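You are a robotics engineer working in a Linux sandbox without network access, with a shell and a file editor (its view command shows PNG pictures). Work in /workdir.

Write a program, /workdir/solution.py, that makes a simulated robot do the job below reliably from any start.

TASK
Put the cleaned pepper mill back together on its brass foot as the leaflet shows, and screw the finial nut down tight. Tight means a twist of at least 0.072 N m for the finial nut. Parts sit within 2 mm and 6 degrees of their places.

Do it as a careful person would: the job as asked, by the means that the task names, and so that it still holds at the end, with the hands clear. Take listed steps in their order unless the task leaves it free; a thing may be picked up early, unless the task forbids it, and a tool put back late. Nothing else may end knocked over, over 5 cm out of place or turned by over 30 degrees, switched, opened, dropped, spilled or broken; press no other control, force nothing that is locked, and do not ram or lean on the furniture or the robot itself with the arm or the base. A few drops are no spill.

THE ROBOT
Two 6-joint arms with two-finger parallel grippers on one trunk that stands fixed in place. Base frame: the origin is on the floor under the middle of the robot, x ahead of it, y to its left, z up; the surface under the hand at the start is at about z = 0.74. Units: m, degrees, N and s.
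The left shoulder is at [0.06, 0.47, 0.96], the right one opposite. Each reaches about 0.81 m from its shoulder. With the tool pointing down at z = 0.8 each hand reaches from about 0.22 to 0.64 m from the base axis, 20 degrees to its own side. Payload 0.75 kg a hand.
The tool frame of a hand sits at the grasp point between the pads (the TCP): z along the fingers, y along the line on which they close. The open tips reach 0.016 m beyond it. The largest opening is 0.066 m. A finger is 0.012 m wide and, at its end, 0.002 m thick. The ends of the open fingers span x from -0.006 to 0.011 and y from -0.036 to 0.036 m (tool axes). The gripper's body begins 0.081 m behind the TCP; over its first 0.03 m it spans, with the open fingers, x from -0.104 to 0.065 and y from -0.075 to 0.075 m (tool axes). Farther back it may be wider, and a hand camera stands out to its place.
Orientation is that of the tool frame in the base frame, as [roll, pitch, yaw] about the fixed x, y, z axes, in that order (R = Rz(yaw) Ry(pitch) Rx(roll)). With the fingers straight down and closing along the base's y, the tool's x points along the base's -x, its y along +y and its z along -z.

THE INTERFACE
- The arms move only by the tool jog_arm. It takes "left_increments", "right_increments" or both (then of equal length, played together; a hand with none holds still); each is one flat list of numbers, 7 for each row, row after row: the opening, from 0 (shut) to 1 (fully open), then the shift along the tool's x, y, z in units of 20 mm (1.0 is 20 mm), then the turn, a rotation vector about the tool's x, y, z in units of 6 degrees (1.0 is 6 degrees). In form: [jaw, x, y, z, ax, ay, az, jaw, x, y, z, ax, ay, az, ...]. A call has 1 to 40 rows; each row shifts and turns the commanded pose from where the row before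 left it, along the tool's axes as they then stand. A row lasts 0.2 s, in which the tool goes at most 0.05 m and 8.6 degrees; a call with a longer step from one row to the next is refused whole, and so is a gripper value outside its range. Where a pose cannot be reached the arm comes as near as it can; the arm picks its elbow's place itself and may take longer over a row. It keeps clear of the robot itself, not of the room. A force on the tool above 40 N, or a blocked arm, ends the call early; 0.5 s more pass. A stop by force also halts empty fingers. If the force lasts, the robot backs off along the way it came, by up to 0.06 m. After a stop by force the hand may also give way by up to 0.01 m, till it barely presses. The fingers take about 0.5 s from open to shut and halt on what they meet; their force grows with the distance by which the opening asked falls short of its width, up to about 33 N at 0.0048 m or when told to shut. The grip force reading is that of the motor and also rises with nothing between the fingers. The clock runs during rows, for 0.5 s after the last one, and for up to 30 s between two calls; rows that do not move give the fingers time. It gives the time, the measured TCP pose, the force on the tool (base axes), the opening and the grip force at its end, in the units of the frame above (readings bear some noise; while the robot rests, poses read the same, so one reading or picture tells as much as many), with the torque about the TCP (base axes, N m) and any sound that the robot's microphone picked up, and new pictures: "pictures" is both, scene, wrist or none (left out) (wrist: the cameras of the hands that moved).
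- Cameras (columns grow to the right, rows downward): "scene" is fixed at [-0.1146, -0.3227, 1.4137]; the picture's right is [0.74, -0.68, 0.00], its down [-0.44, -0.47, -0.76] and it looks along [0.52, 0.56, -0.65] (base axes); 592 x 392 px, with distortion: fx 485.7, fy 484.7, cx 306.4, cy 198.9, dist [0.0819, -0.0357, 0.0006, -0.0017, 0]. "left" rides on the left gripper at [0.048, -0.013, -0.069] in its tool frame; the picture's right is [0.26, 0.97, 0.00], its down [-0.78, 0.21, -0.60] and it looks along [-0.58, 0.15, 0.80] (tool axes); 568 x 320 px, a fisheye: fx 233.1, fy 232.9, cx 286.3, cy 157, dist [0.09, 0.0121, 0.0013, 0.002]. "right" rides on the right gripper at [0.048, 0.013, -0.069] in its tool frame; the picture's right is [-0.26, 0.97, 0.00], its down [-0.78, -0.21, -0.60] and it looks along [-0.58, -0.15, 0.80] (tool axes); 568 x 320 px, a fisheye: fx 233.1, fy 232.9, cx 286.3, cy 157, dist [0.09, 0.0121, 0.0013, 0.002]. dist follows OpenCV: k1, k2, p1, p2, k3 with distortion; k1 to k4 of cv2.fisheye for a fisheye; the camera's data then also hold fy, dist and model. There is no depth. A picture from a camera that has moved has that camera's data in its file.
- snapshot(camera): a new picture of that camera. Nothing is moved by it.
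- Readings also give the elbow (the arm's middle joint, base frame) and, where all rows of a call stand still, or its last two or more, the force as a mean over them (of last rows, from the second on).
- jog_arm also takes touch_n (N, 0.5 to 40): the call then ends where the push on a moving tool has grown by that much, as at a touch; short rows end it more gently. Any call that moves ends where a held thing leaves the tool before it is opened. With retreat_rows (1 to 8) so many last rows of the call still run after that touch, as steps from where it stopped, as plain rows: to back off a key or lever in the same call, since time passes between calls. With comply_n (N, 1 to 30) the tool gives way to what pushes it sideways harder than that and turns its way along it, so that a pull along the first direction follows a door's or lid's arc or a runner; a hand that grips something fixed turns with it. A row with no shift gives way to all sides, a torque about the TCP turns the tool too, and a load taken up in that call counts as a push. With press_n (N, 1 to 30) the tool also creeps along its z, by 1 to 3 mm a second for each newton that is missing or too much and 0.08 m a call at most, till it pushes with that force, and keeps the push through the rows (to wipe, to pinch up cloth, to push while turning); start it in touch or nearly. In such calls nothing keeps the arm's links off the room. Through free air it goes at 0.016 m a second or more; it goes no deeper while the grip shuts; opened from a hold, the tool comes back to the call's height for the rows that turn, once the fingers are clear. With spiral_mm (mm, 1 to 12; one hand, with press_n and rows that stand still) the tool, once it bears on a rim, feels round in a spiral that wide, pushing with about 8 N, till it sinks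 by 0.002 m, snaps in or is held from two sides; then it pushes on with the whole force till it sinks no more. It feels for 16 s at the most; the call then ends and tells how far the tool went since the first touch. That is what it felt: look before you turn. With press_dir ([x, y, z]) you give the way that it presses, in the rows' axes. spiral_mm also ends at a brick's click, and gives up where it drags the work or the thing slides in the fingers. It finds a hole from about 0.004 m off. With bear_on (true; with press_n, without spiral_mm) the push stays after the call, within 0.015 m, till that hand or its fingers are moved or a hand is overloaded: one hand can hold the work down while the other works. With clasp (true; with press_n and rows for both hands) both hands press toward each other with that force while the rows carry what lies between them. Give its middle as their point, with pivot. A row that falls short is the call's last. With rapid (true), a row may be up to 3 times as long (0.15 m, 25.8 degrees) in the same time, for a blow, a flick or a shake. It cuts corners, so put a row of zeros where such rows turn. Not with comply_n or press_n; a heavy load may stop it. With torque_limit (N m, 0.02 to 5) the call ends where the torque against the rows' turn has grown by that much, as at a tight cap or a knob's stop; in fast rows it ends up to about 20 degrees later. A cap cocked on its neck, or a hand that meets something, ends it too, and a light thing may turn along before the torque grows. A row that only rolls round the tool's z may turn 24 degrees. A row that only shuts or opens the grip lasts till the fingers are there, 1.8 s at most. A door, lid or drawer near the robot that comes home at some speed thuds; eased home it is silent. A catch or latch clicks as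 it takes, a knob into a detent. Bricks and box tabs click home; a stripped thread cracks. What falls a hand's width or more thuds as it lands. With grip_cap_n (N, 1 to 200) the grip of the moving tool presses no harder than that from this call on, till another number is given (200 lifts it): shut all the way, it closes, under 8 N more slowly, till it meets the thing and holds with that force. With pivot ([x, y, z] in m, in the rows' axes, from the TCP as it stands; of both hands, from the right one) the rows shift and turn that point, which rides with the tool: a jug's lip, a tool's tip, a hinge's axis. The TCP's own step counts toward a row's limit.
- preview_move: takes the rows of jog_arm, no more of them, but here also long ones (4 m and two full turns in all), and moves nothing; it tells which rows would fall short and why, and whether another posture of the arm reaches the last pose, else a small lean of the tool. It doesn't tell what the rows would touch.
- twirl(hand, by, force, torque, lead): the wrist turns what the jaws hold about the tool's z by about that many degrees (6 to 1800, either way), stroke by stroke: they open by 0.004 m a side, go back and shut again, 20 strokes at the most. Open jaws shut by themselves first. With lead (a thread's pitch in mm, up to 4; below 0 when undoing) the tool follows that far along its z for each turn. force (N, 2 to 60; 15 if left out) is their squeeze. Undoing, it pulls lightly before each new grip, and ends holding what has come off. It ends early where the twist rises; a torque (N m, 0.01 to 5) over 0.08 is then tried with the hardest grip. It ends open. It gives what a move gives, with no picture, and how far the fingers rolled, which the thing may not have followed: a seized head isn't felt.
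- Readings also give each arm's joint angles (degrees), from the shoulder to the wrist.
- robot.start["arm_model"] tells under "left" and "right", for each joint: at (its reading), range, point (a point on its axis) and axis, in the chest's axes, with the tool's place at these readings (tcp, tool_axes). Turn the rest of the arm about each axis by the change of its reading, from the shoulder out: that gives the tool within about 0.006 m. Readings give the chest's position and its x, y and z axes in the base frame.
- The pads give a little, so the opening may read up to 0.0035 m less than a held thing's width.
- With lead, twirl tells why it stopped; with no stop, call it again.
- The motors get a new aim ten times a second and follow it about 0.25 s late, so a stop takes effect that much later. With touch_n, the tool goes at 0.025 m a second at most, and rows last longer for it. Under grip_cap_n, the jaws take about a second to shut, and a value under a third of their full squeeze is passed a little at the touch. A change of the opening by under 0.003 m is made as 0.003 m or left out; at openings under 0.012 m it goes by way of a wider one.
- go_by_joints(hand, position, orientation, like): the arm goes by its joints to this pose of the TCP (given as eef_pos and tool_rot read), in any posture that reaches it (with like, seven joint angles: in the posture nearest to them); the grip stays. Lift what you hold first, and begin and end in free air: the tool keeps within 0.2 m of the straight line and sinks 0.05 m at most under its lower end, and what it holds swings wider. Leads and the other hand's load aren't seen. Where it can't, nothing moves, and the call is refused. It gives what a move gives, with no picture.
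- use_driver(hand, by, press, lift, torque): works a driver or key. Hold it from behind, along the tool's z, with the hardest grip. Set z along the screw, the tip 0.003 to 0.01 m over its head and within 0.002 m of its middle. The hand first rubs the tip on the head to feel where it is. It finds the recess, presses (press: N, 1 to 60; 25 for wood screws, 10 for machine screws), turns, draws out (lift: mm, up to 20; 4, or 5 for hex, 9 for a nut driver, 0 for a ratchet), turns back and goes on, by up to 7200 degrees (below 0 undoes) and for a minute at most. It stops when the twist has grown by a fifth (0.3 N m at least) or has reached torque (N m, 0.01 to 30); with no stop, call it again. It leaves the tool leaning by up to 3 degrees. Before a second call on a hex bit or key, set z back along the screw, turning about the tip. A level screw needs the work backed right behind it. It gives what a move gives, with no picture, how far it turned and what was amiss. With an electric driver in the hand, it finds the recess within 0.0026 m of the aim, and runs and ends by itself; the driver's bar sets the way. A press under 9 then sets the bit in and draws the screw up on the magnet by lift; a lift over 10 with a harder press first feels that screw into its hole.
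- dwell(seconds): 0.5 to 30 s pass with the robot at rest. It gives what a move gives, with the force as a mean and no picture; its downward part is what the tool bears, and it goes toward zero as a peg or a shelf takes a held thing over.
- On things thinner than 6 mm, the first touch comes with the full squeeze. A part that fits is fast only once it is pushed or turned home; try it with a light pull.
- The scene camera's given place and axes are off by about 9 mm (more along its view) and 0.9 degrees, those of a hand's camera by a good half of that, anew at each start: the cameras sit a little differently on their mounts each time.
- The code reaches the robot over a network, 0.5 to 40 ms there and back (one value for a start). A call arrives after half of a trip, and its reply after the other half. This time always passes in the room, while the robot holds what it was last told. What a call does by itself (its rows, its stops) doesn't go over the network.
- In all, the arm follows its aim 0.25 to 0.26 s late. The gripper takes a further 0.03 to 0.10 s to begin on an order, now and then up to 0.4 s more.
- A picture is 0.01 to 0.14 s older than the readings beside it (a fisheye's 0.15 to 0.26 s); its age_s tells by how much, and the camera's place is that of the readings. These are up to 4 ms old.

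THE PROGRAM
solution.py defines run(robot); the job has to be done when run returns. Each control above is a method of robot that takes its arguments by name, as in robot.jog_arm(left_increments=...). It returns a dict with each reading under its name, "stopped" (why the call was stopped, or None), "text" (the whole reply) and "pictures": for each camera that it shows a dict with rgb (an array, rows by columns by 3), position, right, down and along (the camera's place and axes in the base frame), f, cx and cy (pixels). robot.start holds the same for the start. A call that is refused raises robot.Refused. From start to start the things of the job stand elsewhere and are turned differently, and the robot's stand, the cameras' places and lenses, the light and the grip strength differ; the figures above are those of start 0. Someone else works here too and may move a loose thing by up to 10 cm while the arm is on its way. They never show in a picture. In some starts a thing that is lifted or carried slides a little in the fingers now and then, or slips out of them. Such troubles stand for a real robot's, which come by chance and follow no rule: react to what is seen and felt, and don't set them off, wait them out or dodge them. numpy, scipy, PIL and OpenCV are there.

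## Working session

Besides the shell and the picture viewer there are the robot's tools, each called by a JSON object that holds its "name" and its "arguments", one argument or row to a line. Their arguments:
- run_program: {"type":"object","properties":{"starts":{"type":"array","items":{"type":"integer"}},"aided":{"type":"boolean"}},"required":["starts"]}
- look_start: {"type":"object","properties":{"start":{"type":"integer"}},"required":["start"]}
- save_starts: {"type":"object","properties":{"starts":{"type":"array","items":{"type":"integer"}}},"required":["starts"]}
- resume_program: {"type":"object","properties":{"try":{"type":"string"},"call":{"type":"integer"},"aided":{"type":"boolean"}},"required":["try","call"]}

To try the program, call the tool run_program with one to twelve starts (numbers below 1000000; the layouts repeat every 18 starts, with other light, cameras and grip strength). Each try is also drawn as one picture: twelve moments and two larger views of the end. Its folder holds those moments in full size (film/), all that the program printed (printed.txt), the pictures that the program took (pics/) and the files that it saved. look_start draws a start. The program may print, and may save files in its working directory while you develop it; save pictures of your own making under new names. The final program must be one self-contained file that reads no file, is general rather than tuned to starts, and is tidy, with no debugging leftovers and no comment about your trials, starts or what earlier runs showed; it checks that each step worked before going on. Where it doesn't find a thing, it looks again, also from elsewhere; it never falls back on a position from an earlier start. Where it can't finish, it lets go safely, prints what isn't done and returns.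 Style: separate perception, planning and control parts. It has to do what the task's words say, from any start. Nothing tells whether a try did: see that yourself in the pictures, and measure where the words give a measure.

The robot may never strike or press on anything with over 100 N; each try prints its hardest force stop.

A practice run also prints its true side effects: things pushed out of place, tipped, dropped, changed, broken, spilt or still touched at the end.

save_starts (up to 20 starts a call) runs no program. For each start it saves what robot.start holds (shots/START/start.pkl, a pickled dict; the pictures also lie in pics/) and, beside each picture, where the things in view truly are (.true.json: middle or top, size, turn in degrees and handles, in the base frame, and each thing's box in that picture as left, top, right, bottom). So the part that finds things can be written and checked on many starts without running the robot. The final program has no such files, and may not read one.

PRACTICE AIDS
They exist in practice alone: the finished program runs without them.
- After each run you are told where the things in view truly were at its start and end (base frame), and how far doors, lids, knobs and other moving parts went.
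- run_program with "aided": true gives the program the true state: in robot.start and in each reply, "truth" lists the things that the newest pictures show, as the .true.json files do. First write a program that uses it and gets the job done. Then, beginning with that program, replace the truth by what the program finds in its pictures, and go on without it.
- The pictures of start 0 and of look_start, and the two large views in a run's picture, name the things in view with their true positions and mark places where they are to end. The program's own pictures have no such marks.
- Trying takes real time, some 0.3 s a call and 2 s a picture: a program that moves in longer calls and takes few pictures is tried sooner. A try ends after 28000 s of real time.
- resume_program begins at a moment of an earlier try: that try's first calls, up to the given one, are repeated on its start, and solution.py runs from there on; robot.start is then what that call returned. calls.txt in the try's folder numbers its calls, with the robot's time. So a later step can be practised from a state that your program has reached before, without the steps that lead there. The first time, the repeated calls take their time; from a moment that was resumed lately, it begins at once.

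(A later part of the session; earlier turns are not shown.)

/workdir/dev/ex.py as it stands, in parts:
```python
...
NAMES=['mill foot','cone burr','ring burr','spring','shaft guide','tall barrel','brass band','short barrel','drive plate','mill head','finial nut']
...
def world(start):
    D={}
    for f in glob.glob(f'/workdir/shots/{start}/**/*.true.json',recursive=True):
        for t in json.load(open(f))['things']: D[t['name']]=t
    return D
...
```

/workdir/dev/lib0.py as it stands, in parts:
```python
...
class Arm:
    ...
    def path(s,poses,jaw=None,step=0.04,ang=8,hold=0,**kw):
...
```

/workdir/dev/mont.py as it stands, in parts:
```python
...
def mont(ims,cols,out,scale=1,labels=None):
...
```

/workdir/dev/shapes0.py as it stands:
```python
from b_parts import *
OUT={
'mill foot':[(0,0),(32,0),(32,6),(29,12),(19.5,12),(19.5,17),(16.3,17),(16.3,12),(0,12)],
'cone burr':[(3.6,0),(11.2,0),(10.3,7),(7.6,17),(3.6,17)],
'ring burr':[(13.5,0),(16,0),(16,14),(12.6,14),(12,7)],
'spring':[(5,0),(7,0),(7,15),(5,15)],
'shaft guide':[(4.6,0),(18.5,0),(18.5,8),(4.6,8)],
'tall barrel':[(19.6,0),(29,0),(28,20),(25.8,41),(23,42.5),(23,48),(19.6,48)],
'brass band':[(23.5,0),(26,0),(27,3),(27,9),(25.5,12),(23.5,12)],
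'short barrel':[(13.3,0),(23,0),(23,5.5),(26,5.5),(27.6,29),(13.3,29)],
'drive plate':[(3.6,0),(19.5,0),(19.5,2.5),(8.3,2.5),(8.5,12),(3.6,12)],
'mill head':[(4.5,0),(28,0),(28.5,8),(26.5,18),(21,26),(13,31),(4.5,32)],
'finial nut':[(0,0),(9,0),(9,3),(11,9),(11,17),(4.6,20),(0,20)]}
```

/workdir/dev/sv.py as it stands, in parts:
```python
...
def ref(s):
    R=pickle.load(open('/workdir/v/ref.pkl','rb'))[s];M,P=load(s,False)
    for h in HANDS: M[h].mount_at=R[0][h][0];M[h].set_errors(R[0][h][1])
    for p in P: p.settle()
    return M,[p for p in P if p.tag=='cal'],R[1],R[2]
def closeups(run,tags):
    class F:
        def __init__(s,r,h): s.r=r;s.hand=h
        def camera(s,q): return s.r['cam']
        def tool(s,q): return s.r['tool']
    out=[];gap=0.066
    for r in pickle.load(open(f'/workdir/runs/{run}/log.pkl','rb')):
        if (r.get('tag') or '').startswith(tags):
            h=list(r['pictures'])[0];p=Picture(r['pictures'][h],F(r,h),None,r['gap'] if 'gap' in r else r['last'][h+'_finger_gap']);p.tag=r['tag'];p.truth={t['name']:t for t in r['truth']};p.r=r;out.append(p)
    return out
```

```bash
cd /workdir; cat dev/ex.py dev/w9.py dev/mont.py dev/survey0.py dev/w7.py; ls runs
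```

```text
"""helpers for aided physical experiments (offline calibration of start 13)"""
from lib1 import *
import json,glob
NAMES=['mill foot','cone burr','ring burr','spring','shaft guide','tall barrel','brass band','short barrel','drive plate','mill head','finial nut']
SIZE=dict(zip(NAMES,[(64,134),(23,17),(32,14),(14,16),(37,8),(58,48),(54,12),(56,29),(39,12),(57,32),(22,20)]))
# height of the finger ends over the part's bottom, grip force
GRIP={'mill foot':(98,20),'cone burr':(5,12),'ring burr':(4,12),'spring':(5,6),'shaft guide':(2,12),'tall barrel':(33,15),'brass band':(3,12),'short barrel':(13,15),'drive plate':(4.5,12),'mill head':(4,15),'finial nut':(9,12)}
def box(x,y,z,n=0.01):
    g=[np.linspace(a/1e3,b/1e3,int((b-a)/1e3/n)+2) for a,b in (x,y,z)]
    P=np.stack(np.meshgrid(*g,indexing='ij'),-1);m=np.ones(P.shape[:3],bool);m[1:-1,1:-1,1:-1]=False
    return P[m]
BODY=np.vstack([box((-24,24),(-80,80),(-105,-76)),box((-118,-60),(-24,24),(-142,-92)),box((-60,28),(-28,28),(-200,-100)),box((24,65),(-28,28),(-100,-55))])
def fingers(gap):
    P=[]
    for z in np.linspace(16,-75,16):
        t=min(1,(16-z)/60)
        for s in (-1,1): P.append(box((-2-26*t,10+18*t),sorted((s*gap*500,s*(gap*500+3+27*t))),(z,z+0.01)))
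    return np.vstack(P)
def clearance(p,R,gap,W,skip):
    P=np.vstack([BODY,fingers(gap)])@R.T+p;d=[np.max([P[:,0]-0.168,P[:,2]-0.825],0).min()]
    for n,t in W.items():
        c=np.array(t['centre'])
        if n=='pepper mill leaflet':
            Q=(P-c)@Rz(t['yaw']+90);d.append(np.max([-(Q[:,0]+0.096-(P[:,2]-0.74)*0.40)*0.93,np.abs(Q[:,1])-0.21,P[:,2]-1.005],0).min())
        elif n in SIZE and n not in skip:
            r=np.hypot(*(P[:,:2]-c[:2]).T)
            for rr,h in ([(32,16),(5,134),(29,t.get('stack',16))] if n=='mill foot' else [(SIZE[n][0]/2,SIZE[n][1])]): d.append(np.max([r-rr/1e3,P[:,2]-0.74-h/1e3],0).min())
    return min(d)
class X(CArm):
    def can(s,p,R,m=3):
        v=np.array(p[:2])-s.b[:2];a=np.arctan2(v[1],v[0])
        for sg in (1,-1):
            q0=np.radians([0,30,70,0,80,0.]);q0[0]=a*s.k.ax[0,2];x=s.k.fk(q0)[1].T@R;q0[5]=np.arctan2(x[1,0],x[0,0])*np.sign(s.k.ax[5]@s.k.R0[:,2])
            c=s.c;q=s.k.ik(c['Q'].T@(np.array(p)-s.b-c['t'])+s.b,c['Q'].T@R,q0)-c['dq']
            return np.linalg.norm(s.tfk(q)[0]-p)<1e-4 and (q>LO+np.radians(m)).all() and (q<HI-np.radians(m)).all() and q[2]>np.radians(20)
    def bearing(s,p): v=np.array(p[:2])-s.b[:2];return np.degrees(np.arctan2(v[1],v[0]))
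    def tcmd(s): return s.tfk(s.qc())
    def via(s,p,R,z=0.96,**kw):
        a,B=s.tcmd();p=np.array(p,float)
        if a[2]<z-0.005:
            up=np.array([*a[:2],z])
            while not s.can(up,B,1): up[:2]+=(s.b[:2]-up[:2])*0.02
            s.tgo(up,B)
        t=np.array([*p[:2],max(z,p[2])])
        while not s.can(t,R,1): t[:2]+=(s.b[:2]-t[:2])*0.02
        s.jgo(t,R);s.tgo(p,R,**kw)
    def jgo(s,p,R,q=None,**kw):
        q0=s.qc()
        if q is None:
            v=np.array(p[:2])-s.b[:2];g=np.radians([0,30,70,0,80,0.]);g[0]=np.arctan2(v[1],v[0])*s.k.ax[0,2];x=s.k.fk(g)[1].T@R;g[5]=np.arctan2(x[1,0],x[0,0])*np.sign(s.k.ax[5]@s.k.R0[:,2])
            c=s.c;q=s.k.ik(c['Q'].T@(np.array(p)-s.b-c['t'])+s.b,c['Q'].T@R,g)-c['dq']
        assert (q>LO).all() and (q<HI).all(),np.degrees(q)
        n=int(np.degrees(np.abs(q-q0).max())/6)+1
        s.path([s.k.fk(q0+(q-q0)*(i+1)/n) for i in range(n)],**kw)
        if extra(s.r): print(extra(s.r))
        if s.r['stopped']: raise RuntimeError(s.r['stopped'])
    def park(s): s.via(PARK[s.h],DOWN)
    def plan(s,W,n,tilts=(0,10,20,30),yaws=None):
        c=np.array(W[n]['centre']);best=None;b=s.bearing(c);gap=min(0.066,SIZE[n][0]/1e3+0.016) if n!='mill foot' else 0.03
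        for tilt in tilts:
            for yaw in (np.arange(-165,166,15)+b if yaws is None else yaws):
              for sg in ((1,-1) if tilt else (1,)):
                R=Rz(yaw)@Ry(-tilt*sg)@DOWN;p=np.array([*c[:2],0.74+GRIP[n][0]/1e3+0.005*np.sin(np.radians(tilt))])-R@[0.004,0,0.016]
                if not(s.can(p,R) and s.can(p+[0,0,0.04],R)): continue
                d=min(clearance(p+[0,0,z],R,gap,W,[n]) for z in (0,0.02,0.04,0.06))
                sc=min(d,0.012)-tilt*2e-4-abs((yaw-b+180)%360-180)*1e-5
                if best is None or sc>best[0]: best=(sc,p,R,gap,d,yaw,tilt*sg)
        return best
    def pick(s,W,n,**kw):
        sc,p,R,gap,d,yaw,tilt=s.plan(W,n,**kw);print('pick',n,s.h,'clear %.3f yaw %.0f tilt %d'%(d,yaw,tilt))
        s.jaw=gap/0.066;s.via(p+[0,0,0.06],R);s.tgo(p+[0,0,0.02],R,hold=2,step=0.01);s.fine(p+[0,0,0.02],R,n=2,tol=0.001);s.sn('pre '+n)
        s.down(p,R);s.sn('at '+n)
        s.go(s.p,jaw=0,hold=6,grip_cap_n=GRIP[n][1]);r=s.sn('grip '+n);a,B=s.true()
        print('   gap',s.r[s.h+'_finger_gap'],s.r[s.h+'_grip_force'],'off',(a-p)*1e3,tr(r,n))
        s.held=(B.T@(np.array([*W[n]['centre'][:2],0.74])-a),B.T);s.at=(p,R)
        s.tgo(p+[0,0,0.04],R,step=0.01,hold=2);r=s.sn('lift '+n);print('   lifted',tr(r,n),s.r[s.h+'_finger_gap'])
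    def down(s,p,R,step=0.005,**kw):
        """monotone move with the joints' lag fed forward"""
        d=np.radians([0.35,0.62,0.55,0.1,0.15,0.25]);sag=np.radians([0.03,-0.5,0.05,0,-0.15,0.1])
        a,B=s.true();n=int(np.ceil(np.linalg.norm(p-a)/step));q0=s.qm();qs=[]
        for i in range(n):
            q=s.tik(a+(p-a)*(i+1)/n,R);dq=q-q0
            qs.append(q+sag+d*np.clip(dq/np.radians(0.06),-1,1));q0=q
        s.path([s.k.fk(q) for q in qs],hold=2,**kw)
        if s.r['stopped']: s.p,s.R=s.meas()
        return (s.true()[0]-p)*1e3
    def put(s,n,p,R):
        s.via(p+[0,0,0.03],R);s.tgo(p+[0,0,0.015],R,hold=1);e=s.down(p+[0,0,0.0005],R)
        s.go(s.p,jaw=min(1,(s.r[s.h+'_finger_gap']+0.016)/0.066),hold=4);s.tgo(p+[0,0,0.06],R,step=0.015,hold=2);r=s.sn('put '+n);print('   put',e,tr(r,n))
def world(start):
    D={}
    for f in glob.glob(f'/workdir/shots/{start}/**/*.true.json',recursive=True):
        for t in json.load(open(f))['things']: D[t['name']]=t
    return D
def upd(W,r):
    for t in r['truth']: W[t['name']]=t
"""reference calibration of the survey data, from the true places"""
from sv import *
from d2_calibration import *
from shapes0 import OUT
SH={n:Shape(*o) for n,o in OUT.items()}
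class Fixed(Mark):
    def __setattr__(s,k,v):
        if not hasattr(s,k): object.__setattr__(s,k,v)
def tsolve(C,marks,rounds,tol):
    # pin the marks by strong fake sightings is awkward: solve with marks frozen
    for h in HANDS:
        S=[s for s in C.sightings if s.hand==h];m=C.models[h]
        for i in range(rounds):
            r,J,_=C.linearise(m,S);w=1/(1+(r**2).sum(1)/tol**2);Jw=(J*w[:,None,None]).reshape(-1,17);pr=m.SPREAD**-2.
            m.set_errors(m.errors-np.linalg.solve(Jw.T@J.reshape(-1,17)+np.diag(pr),Jw.T@r.ravel()+pr*m.errors))
def resid(C): return np.concatenate([np.linalg.norm(C.linearise(C.models[h],S)[0],axis=1)*[s.error*233 for s in S] for h in HANDS for S in [[s for s in C.sightings if s.hand==h]]])
if __name__=='__main__':
  out={}
  for s in STARTS:
    M,P=load(s,False);W=world(s)
    for p in P:
        for t in p.truth: W[t['name']]=t
    for h in HANDS:
        M[h].mount_at=M[h].mount_at+find_mount([p for p in P if p.model.hand==h][-4:])[0];M[h].set_errors(M[h].errors)
    P=[p for p in P if p.tag=='cal'];marks={n:Mark(at_height(W[n]['centre'],0.74)) for n in NAMES}
    for reach,tol in ((0.03,10),(0.008,3),(0.003,1.5)):
        C=Calibration(M)
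        for p in P:
            p.settle()
            for n in NAMES:
                if reach>0.01 and SH[n].radius<0.018: continue
                f=locate(p,SH[n],marks[n].place,reach)
                if f.share>0.8 and f.strength>0.55: C.add(p,f,marks[n])
        tsolve(C,marks,6,tol)
    r=r2=resid(C)
    print(s,len(r),np.percentile(r,[50,90]),np.percentile(r2,[50,90]),*[(M[h].errors[:6]/DEG,M[h].errors[6:9]*1e3) for h in HANDS])
    tsolve(C,marks,1,1.5)
    out[s]=({h:(M[h].mount_at,M[h].errors) for h in HANDS},{n:m.place for n,m in marks.items()},W)
  pickle.dump(out,open('v/ref.pkl','wb'))
import cv2,numpy as np,sys
def mont(ims,cols,out,scale=1,labels=None):
    ims=[cv2.imread(i) if isinstance(i,str) else i for i in ims]
    ims=[cv2.resize(i,None,fx=scale,fy=scale,interpolation=cv2.INTER_CUBIC) if scale!=1 else i.copy() for i in ims]
    H=max(i.shape[0] for i in ims);W=max(i.shape[1] for i in ims)
    ims=[cv2.copyMakeBorder(i,0,H-i.shape[0],0,W-i.shape[1],0) for i in ims]
    if labels:
        for i,l in zip(ims,labels): cv2.putText(i,str(l),(3,14),0,0.45,(0,255,255),1)
    while len(ims)%cols: ims.append(np.zeros_like(ims[0]))
    cv2.imwrite(out,np.vstack([np.hstack(ims[r:r+cols]) for r in range(0,len(ims),cols)]))
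if __name__=='__main__':
    import os
    mont(sys.argv[4:],int(sys.argv[2]),sys.argv[1],float(sys.argv[3]),[os.path.basename(a) for a in sys.argv[4:]])
from lib0 import *
VIEWS={'left':[((0.42,0.38,0.95),-45,0),((0.26,0.38,0.95),10,10),((0.25,0.17,0.95),-25,0),((0.28,0.02,0.94),35,0),((0.38,0.08,0.95),-10,-15),((0.45,0.22,0.95),15,8),((0.36,0.28,0.93),-85,10)],
'right':[((0.40,-0.22,0.95),10,8),((0.25,-0.2,0.95),-10,0),((0.28,-0.01,0.94),-30,0),((0.38,-0.07,0.95),10,-15),((0.44,-0.12,0.95),-10,0),((0.36,-0.14,0.93),85,10)]}
PARK={'left':[0.33,0.50,1.04],'right':[0.33,-0.47,1.04]}
def survey(robot,arms):
    for h,A in arms.items():
        A.path([([*A.p[:2],1.04],A.R),(PARK[h],DOWN)])
    for h,A in arms.items():
        for P,yaw,tilt in VIEWS[h]:
            R=Rz(yaw)@Ry(tilt)@DOWN;ok,q=reachable(A,P,R)
            if not ok: print('skip',h,P,q);continue
            A.go(P,R,hold=2)
            if extra(A.r): print(extra(A.r))
            A.snap('cal')
        for j in (0.7,0.45,0.25):
            A.go(A.p,jaw=j,hold=2);A.snap('jaw')
        A.path([([*A.p[:2],0.97],A.R),(PARK[h],DOWN)],jaw=1)
from sv import *
ims=[];lab=[]
for s,ks in eval(sys.argv[1]):
    M,P=load(s);P=[p for p in P if p.tag=='cal']
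    for k in ks:
        p=P[k];t=time.time();B=p.blobs();print(time.time()-t,end=' ');im=p.rgb[...,::-1].copy();im[p.mat]=im[p.mat]*[1,0.7,0.5];im[p.clear==0]//=3
        for u,r in B: cv2.circle(im,tuple(int(a) for a in u),int(r/p.pixel_size(p.on_plane(u,0.75))),(0,0,255))
        ims.append(im);lab.append((s,k))
mont.mont(ims,3,'v/a.png',1,lab)
002_start0
003_start0
004_start0
004_start13
004_start9
005_start0
005_start1
005_start11
005_start12
005_start13
005_start16
005_start2
005_start3
005_start4
005_start5
005_start6
005_start8
006_start13
007_start13
008_start13
009_start13
010_start13
011_start13
012_start13
013_start13
014_start13
015_start13
016_start13
017_start13
017_start2
018_start13
019_start13
019_start2
019_start5
```

View /workdir/start0/pics/000_scene.png

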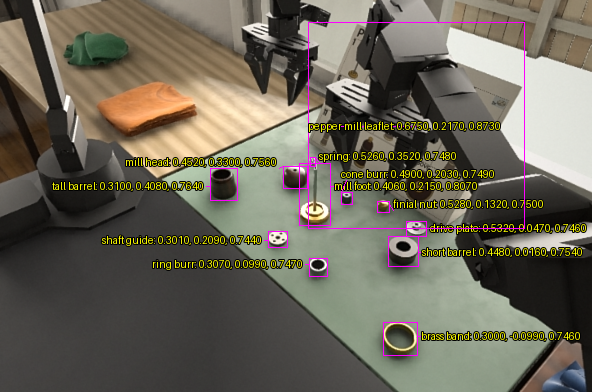

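```bash
cd /workdir; cat > dev/y1.py <<'E'
from sv import *
s=int(sys.argv[1]);M,P,marks,W=ref(s)
mont.mont([p.rgb[...,::-1] for p in P[:12]],3,'v/a.png',1,list(range(12)))
E
python dev/y1.py 5
python - <<'E'
import sys;sys.path[:0]=['/workdir/dev']
from ex import *
for s in range(18):
    W=world(s);print(s,' '.join('%s(%.2f,%.2f)'%(n.split()[-1][:2] if n.split()[-1] not in('burr','barrel') else n[:2],*W[n]['centre'][:2]) if n in W else '--' for n in NAMES+['pepper mill leaflet']))
E
```

```text
0 fo(0.41,0.21) co(0.49,0.20) ri(0.31,0.10) sp(0.53,0.35) gu(0.30,0.21) ta(0.31,0.41) ba(0.30,-0.10) sh(0.45,0.02) pl(0.53,0.05) he(0.45,0.33) nu(0.53,0.13) le(0.68,0.22)
1 fo(0.45,0.10) co(0.22,0.12) ri(0.24,0.20) sp(0.42,-0.09) gu(0.28,0.06) ta(0.32,0.16) ba(0.43,-0.02) sh(0.33,-0.10) pl(0.28,0.29) he(0.37,0.25) nu(0.41,0.37) le(0.61,0.09)
2 fo(0.49,0.21) co(0.40,0.15) ri(0.36,0.03) sp(0.43,0.41) gu(0.46,0.12) ta(0.33,0.43) ba(0.53,-0.11) sh(0.45,0.05) pl(0.36,-0.08) he(0.31,0.21) nu(0.42,0.23) le(0.67,0.08)
3 fo(0.31,0.23) co(0.46,0.17) ri(0.46,0.07) sp(0.39,0.15) gu(0.40,-0.11) ta(0.30,0.40) ba(0.41,-0.03) sh(0.52,-0.17) pl(0.41,0.10) he(0.47,0.29) nu(0.40,0.34) le(0.67,0.16)
4 fo(0.37,0.28) co(0.45,0.04) ri(0.53,-0.05) sp(0.29,0.36) gu(0.31,0.03) ta(0.41,0.15) ba(0.34,-0.12) sh(0.45,-0.07) pl(0.45,-0.20) he(0.51,0.13) nu(0.27,0.31) le(0.68,0.14)
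5 fo(0.56,-0.04) co(0.43,0.03) ri(0.48,0.33) sp(0.49,0.16) gu(0.45,0.26) ta(0.56,0.41) ba(0.37,-0.08) sh(0.42,0.10) pl(0.33,0.08) he(0.51,0.10) nu(0.52,0.25) le(0.73,0.22)
6 fo(0.35,-0.08) co(0.37,0.35) ri(0.26,-0.08) sp(0.47,0.01) gu(0.56,-0.17) ta(0.29,0.32) ba(0.34,-0.19) sh(0.34,0.06) pl(0.45,0.07) he(0.25,0.19) nu(0.40,0.25) le(0.63,0.09)
7 fo(0.46,0.13) co(0.29,0.09) ri(0.41,-0.01) sp(0.54,0.13) gu(0.34,0.05) ta(0.38,0.22) ba(0.30,-0.15) sh(0.43,-0.17) pl(0.54,-0.12) he(0.33,0.32) nu(0.52,0.22) le(0.68,0.13)
8 fo(0.29,0.10) co(0.24,0.22) ri(0.42,0.16) sp(0.48,0.25) gu(0.32,-0.09) ta(0.32,0.32) ba(0.45,0.07) sh(0.38,-0.20) pl(0.45,-0.03) he(0.52,0.37) nu(0.41,0.29) le(0.62,0.09)
9 fo(0.51,0.11) co(0.46,-0.01) ri(0.40,0.03) sp(0.35,0.06) gu(0.53,0.02) ta(0.40,0.25) ba(0.33,-0.14) sh(0.43,-0.08) pl(0.43,0.12) he(0.35,0.35) nu(0.29,0.43) le(0.67,0.14)
10 fo(0.29,-0.09) co(0.36,0.03) ri(0.47,0.10) sp(0.32,0.00) gu(0.46,0.18) ta(0.51,0.28) ba(0.47,-0.12) sh(0.53,-0.03) pl(0.31,0.11) he(0.43,0.38) nu(0.46,0.03) le(0.68,0.14)
11 fo(0.29,0.01) co(0.24,0.17) ri(0.28,0.10) sp(0.42,0.13) gu(0.34,0.16) ta(0.25,0.32) ba(0.30,-0.15) sh(0.40,-0.07) pl(0.22,0.25) he(0.34,0.28) nu(0.43,0.31) le(0.57,0.14)
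12 fo(0.44,0.18) co(0.26,0.45) ri(0.31,-0.10) sp(0.47,0.27) gu(0.44,0.11) ta(0.37,0.45) ba(0.27,0.03) sh(0.47,-0.11) pl(0.35,0.30) he(0.31,0.22) nu(0.35,-0.03) le(0.61,0.20)
13 fo(0.44,0.08) co(0.46,0.16) ri(0.23,-0.04) sp(0.45,0.37) gu(0.30,0.14) ta(0.28,0.23) ba(0.38,0.19) sh(0.46,-0.10) pl(0.52,-0.17) he(0.35,0.41) nu(0.37,0.05) le(0.62,0.09)
14 fo(0.47,0.14) co(0.41,0.23) ri(0.46,0.05) sp(0.40,-0.00) gu(0.48,0.23) ta(0.39,0.32) ba(0.33,-0.04) sh(0.35,0.15) pl(0.46,-0.07) he(0.50,0.34) nu(0.46,0.43) le(0.66,0.10)
15 fo(0.33,0.07) co(0.30,-0.04) ri(0.30,-0.16) sp(0.48,-0.14) gu(0.35,0.20) ta(0.28,0.29) ba(0.44,0.15) sh(0.41,-0.20) pl(0.47,0.06) he(0.49,0.35) nu(0.40,-0.03) le(0.63,0.10)
16 fo(0.30,0.29) co(0.22,0.22) ri(0.34,0.15) sp(0.22,0.06) gu(0.22,-0.03) ta(0.28,0.13) ba(0.30,-0.16) sh(0.40,-0.10) pl(0.39,-0.26) he(0.42,0.22) nu(0.43,0.04) le(0.57,0.04)
17 fo(0.44,0.18) co(0.53,0.23) ri(0.41,-0.04) sp(0.51,0.10) gu(0.28,0.04) ta(0.38,0.34) ba(0.35,0.18) sh(0.49,-0.13) pl(0.52,0.05) he(0.48,0.30) nu(0.27,0.13) le(0.68,0.15)
```

View /workdir/v/a.png

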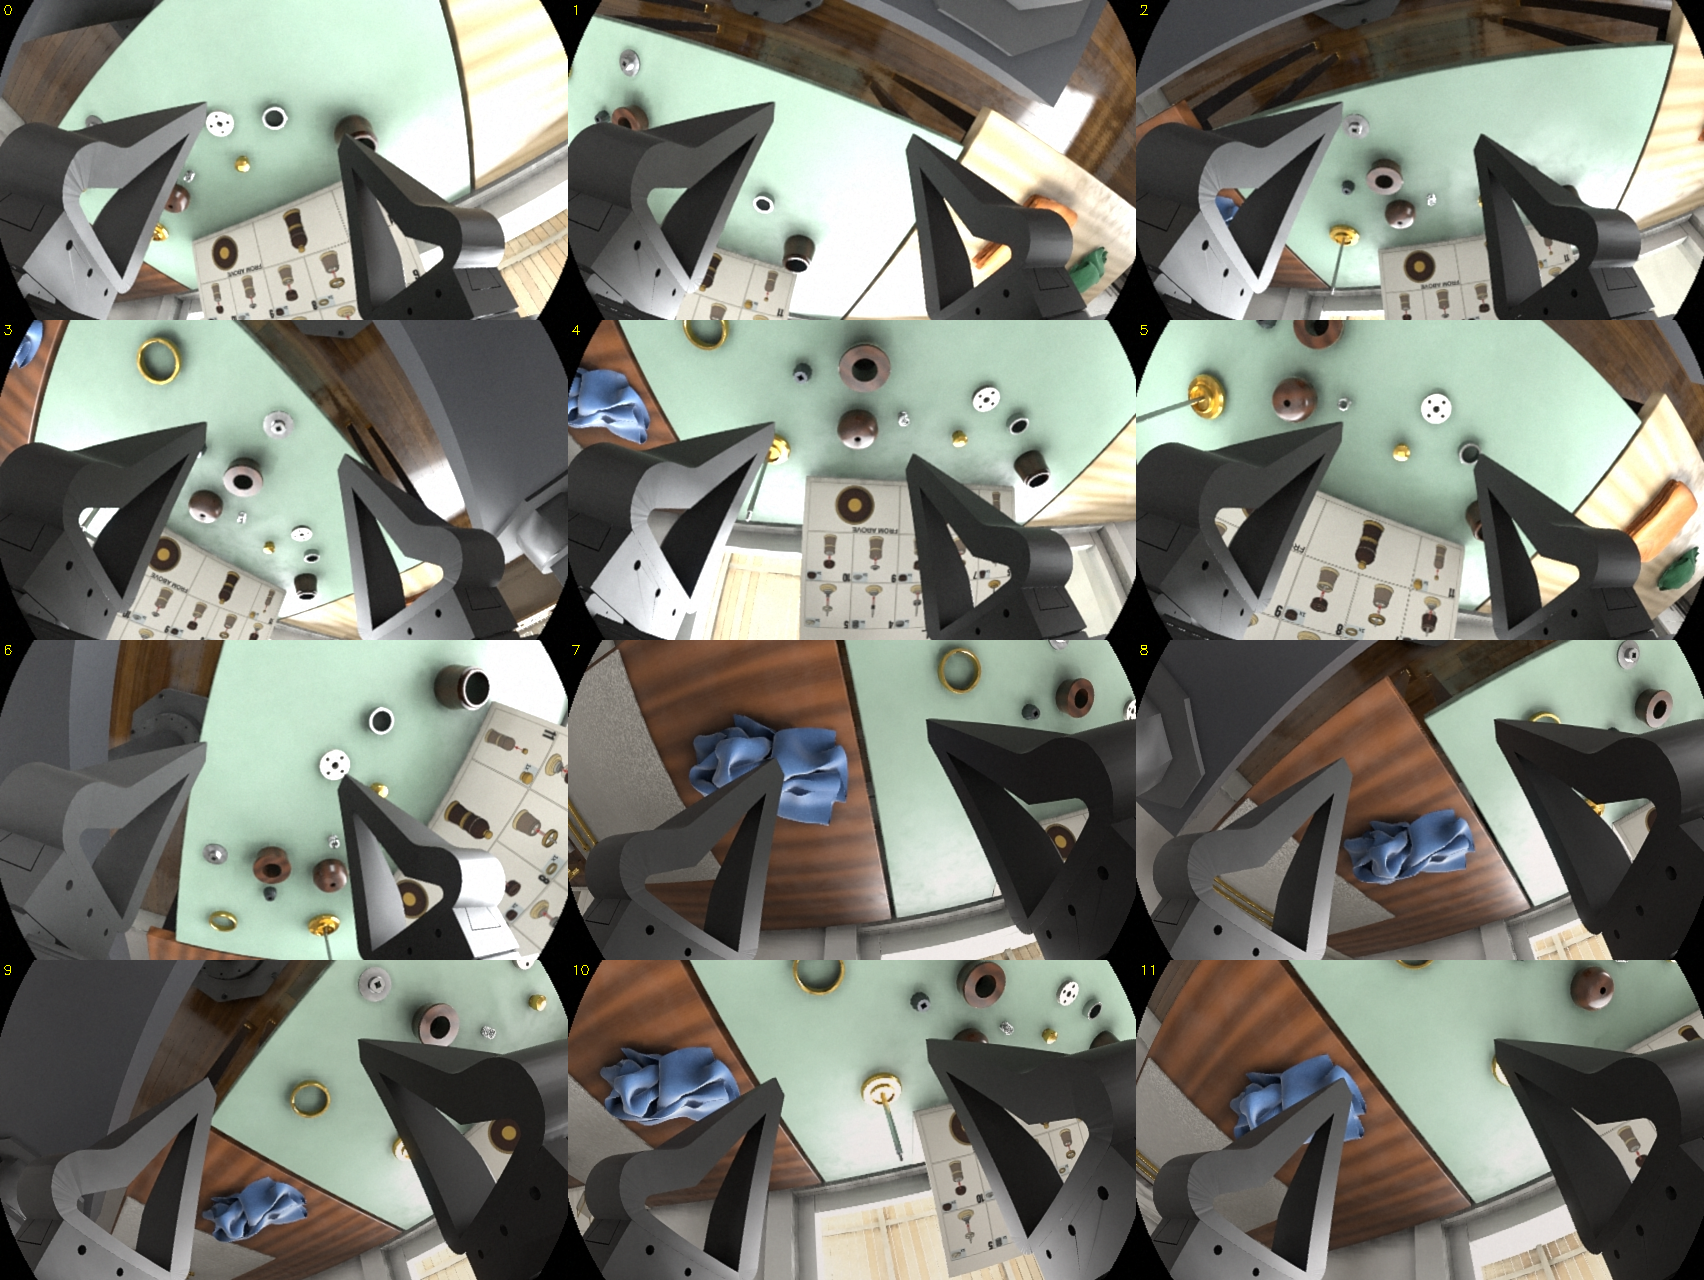

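```bash
cd /workdir; cat > dev/y2.py <<'E'
from sv import *
for run in ('009_start13','010_start13','011_start13'):
    P=closeups(run,('',))
    print(run,[(i,p.tag) for i,p in enumerate(P)])
E
python dev/y2.py 2>&1 | cut -c1-2500; cat dev/x2.py
```

```text
Traceback (most recent call last):
  File "/workdir/dev/y2.py", line 3, in <module>
    P=closeups(run,('',))
  File "/workdir/dev/sv.py", line 32, in closeups
    h=list(r['pictures'])[0];p=Picture(r['pictures'][h],F(r,h),None,r['gap'] if 'gap' in r else r['last'][h+'_finger_gap']);p.tag=r['tag'];p.truth={t['name']:t for t in r['truth']};p.r=r;out.append(p)
           ~^^^^^^^^^^^^
KeyError: 'pictures'
from sv import *
from d2_calibration import *
from shapes0 import OUT
import multiprocessing as mp
cv2.setNumThreads(1)
# which coordinates are free: (vertex list, axis)
FREE={'mill foot':[([1],0),([2],0),([2],1),([3],0),([3],1),([4,5],0),([4],1),([5,6],1),([6,7],0)],
'cone burr':[([1],0),([2],0),([2],1),([3],0),([3,4],1),([0,4],0)],
'ring burr':[([0],0),([1,2],0),([2,3],1),([3],0),([4],0),([4],1)],
'spring':[([0,3],0),([1,2],0),([2,3],1),([0,1],1)],
'shaft guide':[([0,3],0),([1,2],0),([2,3],1)],
'tall barrel':[([0,6],0),([1],0),([2],0),([2],1),([3],0),([3],1),([4,5],0),([4],1),([5,6],1)],
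'brass band':[([0,5],0),([1],0),([2],0),([2],1),([3],0),([3],1),([4],0),([4,5],1)],
'short barrel':[([0,5],0),([3],0),([2,3],1),([4],0),([4,5],1)],
'drive plate':[([0,5],0),([1,2],0),([2,3],1),([3],0),([4],0),([4,5],1)],
'mill head':[([0,6],0),([1],0),([2],0),([3],0),([4],0),([5],0),([6],1),([5],1)],
'finial nut':[([1,2],0),([3,4],0),([3],1),([4],1),([5],0),([5,6],1)]}
def views(n):
    V=[]
    for s in STARTS:
        M,P,pl,W=ref(s)
        for p in P:
            c=pl[n]
            if p.shows(c+Shape(*OUT[n]).contours(p.eye-c,0.003)[0]).mean()>0.9 and p.pixel_size(c)<0.0015: V.append((p,c))
    c=at_height(world(13)[n]['centre'],0.74);C=[]
    for run in ('007_start13','009_start13','010_start13','011_start13'):
        for p in closeups(run,('pre','at')):
            t=p.truth.get(n)
            if t and norm(np.array(t['centre'][:2])-c[:2])<0.0005 and t['tilt']<1 and p.pixel_size(c)<0.0011 and p.shows(c+Shape(*OUT[n]).contours(p.eye-c,0.003)[0]).mean()>0.8: C.append(p)
    return V,C,c
def score(o,V):
    S=Shape(*o);t=0
    for p,c in V:
        pts,d=S.contours(p.eye-c,0.002);k=p.shows(pts+c);pts=pts[k]+c
        t+=(p.edge_strength(pts[None],p.normals(pts,d[k])).mean())/p.pixel_size(c)*1e-3
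    return t/len(V)
def fit(n):
    V,C,c=views(n);o=np.array(OUT[n],float);V=sorted(V,key=lambda v:v[0].pixel_size(v[1]))[:36];C=C[:16];s0=None
    for step in (0.8,0.4,0.4,0.2):
        if C: c=c+[*climb(lambda X:np.array([score(o,[(p,c+[*x,0]) for p in C]) for x in X]),[0,0],0.0003,1)[0],0]
        A=V+[(p,c) for p in C];best=score(o,A);s0=s0 or best
        for ks,ax in FREE[n]:
            for sg in (1,-1):
                for i in range(3):
                    t=o.copy();t[ks,ax]+=sg*step*(1+ax*0.5);v=score(t,A)
                    if v<=best: break
                    o,best=t,v
    print("'%s':%s, # %d %d %.3f %.3f"%(n,[tuple(round(float(a),1) for a in v) for v in o],len(V),len(C),s0,best),flush=True)
if __name__=='__main__':
    with mp.Pool(2) as p: p.map(fit,sys.argv[1:] or NAMES,1)
```

```bash
cd /workdir; sed -i "s/if (r.get('tag') or '').startswith(tags):/if 'pictures' in r and (r.get('tag') or '').startswith(tags):/" dev/sv.py; python dev/y2.py 2>&1 | cut -c1-2000
```

```text
009_start13 [(0, 'pre cone burr'), (1, 'grip cone burr'), (2, 'lift cone burr'), (3, 'hover'), (4, 'in'), (5, 'out'), (6, 'hover'), (7, 'in'), (8, 'out'), (9, 'hover'), (10, 'in'), (11, 'out'), (12, 'hover'), (13, 'in'), (14, 'out'), (15, 'hover'), (16, 'in'), (17, 'out'), (18, 'hover'), (19, 'in'), (20, 'out'), (21, 'hover'), (22, 'in'), (23, 'out'), (24, 'hover'), (25, 'in'), (26, 'out')]
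010_start13 [(0, 'pre mill foot'), (1, 'grip mill foot'), (2, 'lift mill foot'), (3, 'foot'), (4, 'pre cone burr'), (5, 'grip cone burr'), (6, 'lift cone burr'), (7, 'hover cone burr'), (8, 'stall cone burr'), (9, 'stall cone burr'), (10, 'stall cone burr'), (11, 'stall cone burr'), (12, 'stall cone burr'), (13, 'low cone burr'), (14, 'done cone burr'), (15, 'pre ring burr'), (16, 'grip ring burr'), (17, 'lift ring burr'), (18, 'hover ring burr'), (19, 'low ring burr'), (20, 'done ring burr'), (21, 'pre spring'), (22, 'grip spring'), (23, 'lift spring'), (24, 'hover spring'), (25, 'stall spring'), (26, 'stall spring'), (27, 'stall spring'), (28, 'stall spring'), (29, 'stall spring'), (30, 'stall spring'), (31, 'low spring'), (32, 'done spring'), (33, 'pre shaft guide'), (34, 'grip shaft guide'), (35, 'lift shaft guide'), (36, 'hover shaft guide'), (37, 'low shaft guide'), (38, 'done shaft guide'), (39, 'pre tall barrel'), (40, 'grip tall barrel'), (41, 'lift tall barrel'), (42, 'hover tall barrel'), (43, 'stall tall barrel'), (44, 'low tall barrel'), (45, 'done tall barrel'), (46, 'pre brass band'), (47, 'grip brass band'), (48, 'lift brass band'), (49, 'hover brass band'), (50, 'stall brass band'), (51, 'low brass band'), (52, 'done brass band'), (53, 'pre short barrel'), (54, 'grip short barrel'), (55, 'lift short barrel'), (56, 'hover short barrel'), (57, 'stall short barrel'), (58, 'stall short barrel'), (59, 'low short barrel'), (60, 'done short barrel'), (61, 'pre drive plate'), (62, 'grip drive plate'), (63, 'lift drive plate'), (64, 'hover drive plate'), (65, 'stall drive plate'), (66, 'low drive plate'), (67, 'done drive plate'), (68, 'pre mill head'), (69, 'grip mill head'), (70, 'lift mill head'), (71, 'hover mill head'), (72, 'stall mill head'), (73, 'low mill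 head'), (74, 'done mill head'), (75, 'pre finial nut'), (76, 'grip finial nut'), (77, 'lift finial nut'), (78, 'hover finial nut'), (79, 'stall finial nut'), (80, 'stall finial nut'), (81, 'stall f
011_start13 [(0, 'pre mill foot'), (1, 'grip mill foot'), (2, 'lift mill foot'), (3, 'foot'), (4, 'pre cone burr'), (5, 'grip cone burr'), (6, 'lift cone burr'), (7, 'hover cone burr'), (8, 'low cone burr'), (9, 'done cone burr'), (10, 'pre ring burr'), (11, 'grip ring burr'), (12, 'lift ring burr'), (13, 'hover ring burr'), (14, 'low ring burr'), (15, 'done ring burr'), (16, 'pre spring'), (17, 'grip spring'), (18, 'lift spring'), (19, 'hover spring'), (20, 'low spring'), (21, 'done spring'), (22, 'pre shaft guide'), (23, 'grip shaft guide'), (24, 'lift shaft guide'), (25, 'hover shaft guide'), (26, 'low shaft guide'), (27, 'done shaft guide'), (28, 'pre tall barrel'), (29, 'grip tall barrel'), (30, 'lift tall barrel'), (31, 'hover tall barrel'), (32, 'stall tall barrel'), (33, 'stall tall barrel'), (34, 'stall tall barrel'), (35, 'low tall barrel'), (36, 'done tall barrel'), (37, 'pre brass band'), (38, 'grip brass band'), (39, 'lift brass band'), (40, 'hover brass band'), (41, 'low brass band'), (42, 'done brass band'), (43, 'pre short barrel'), (44, 'grip short barrel'), (45, 'lift short barrel'), (46, 'hover short barrel'), (47, 'low short barrel'), (48, 'done short barrel'), (49, 'pre drive plate'), (50, 'grip drive plate'), (51, 'lift drive plate'), (52, 'hover drive plate'), (53, 'low drive plate'), (54, 'done drive plate'), (55, 'pre mill head'), (56, 'grip mill head'), (57, 'lift mill head'), (58, 'hover mill head'), (59, 'stall mill head'), (60, 'stall mill head'), (61, 'stall mill head'), (62, 'stall mill head'), (63, 'stall mill head'), (64, 'stall mill head'), (65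, 'low mill head'), (66, 'done mill head'), (67, 'pre finial nut'), (68, 'grip finial nut'), (69, 'lift finial nut'), (70, 'hover finial nut'), (71, 'stall finial nut'), (72, 'low finial nut'), (73, 'twirl')]
```

```bash
cd /workdir; cat > dev/y3.py <<'E'
from sv import *
P=closeups('011_start13',('',))
ks=eval(sys.argv[1])
mont.mont([P[k].rgb[20:300,110:460,::-1] for k in ks],4,'v/a.png',1.3,[P[k].tag for k in ks])
E
python dev/y3.py "[0,1,3,4,5,7,8,9,13,15,19,21,25,27,31,36]"
```

```text
(no output)
```

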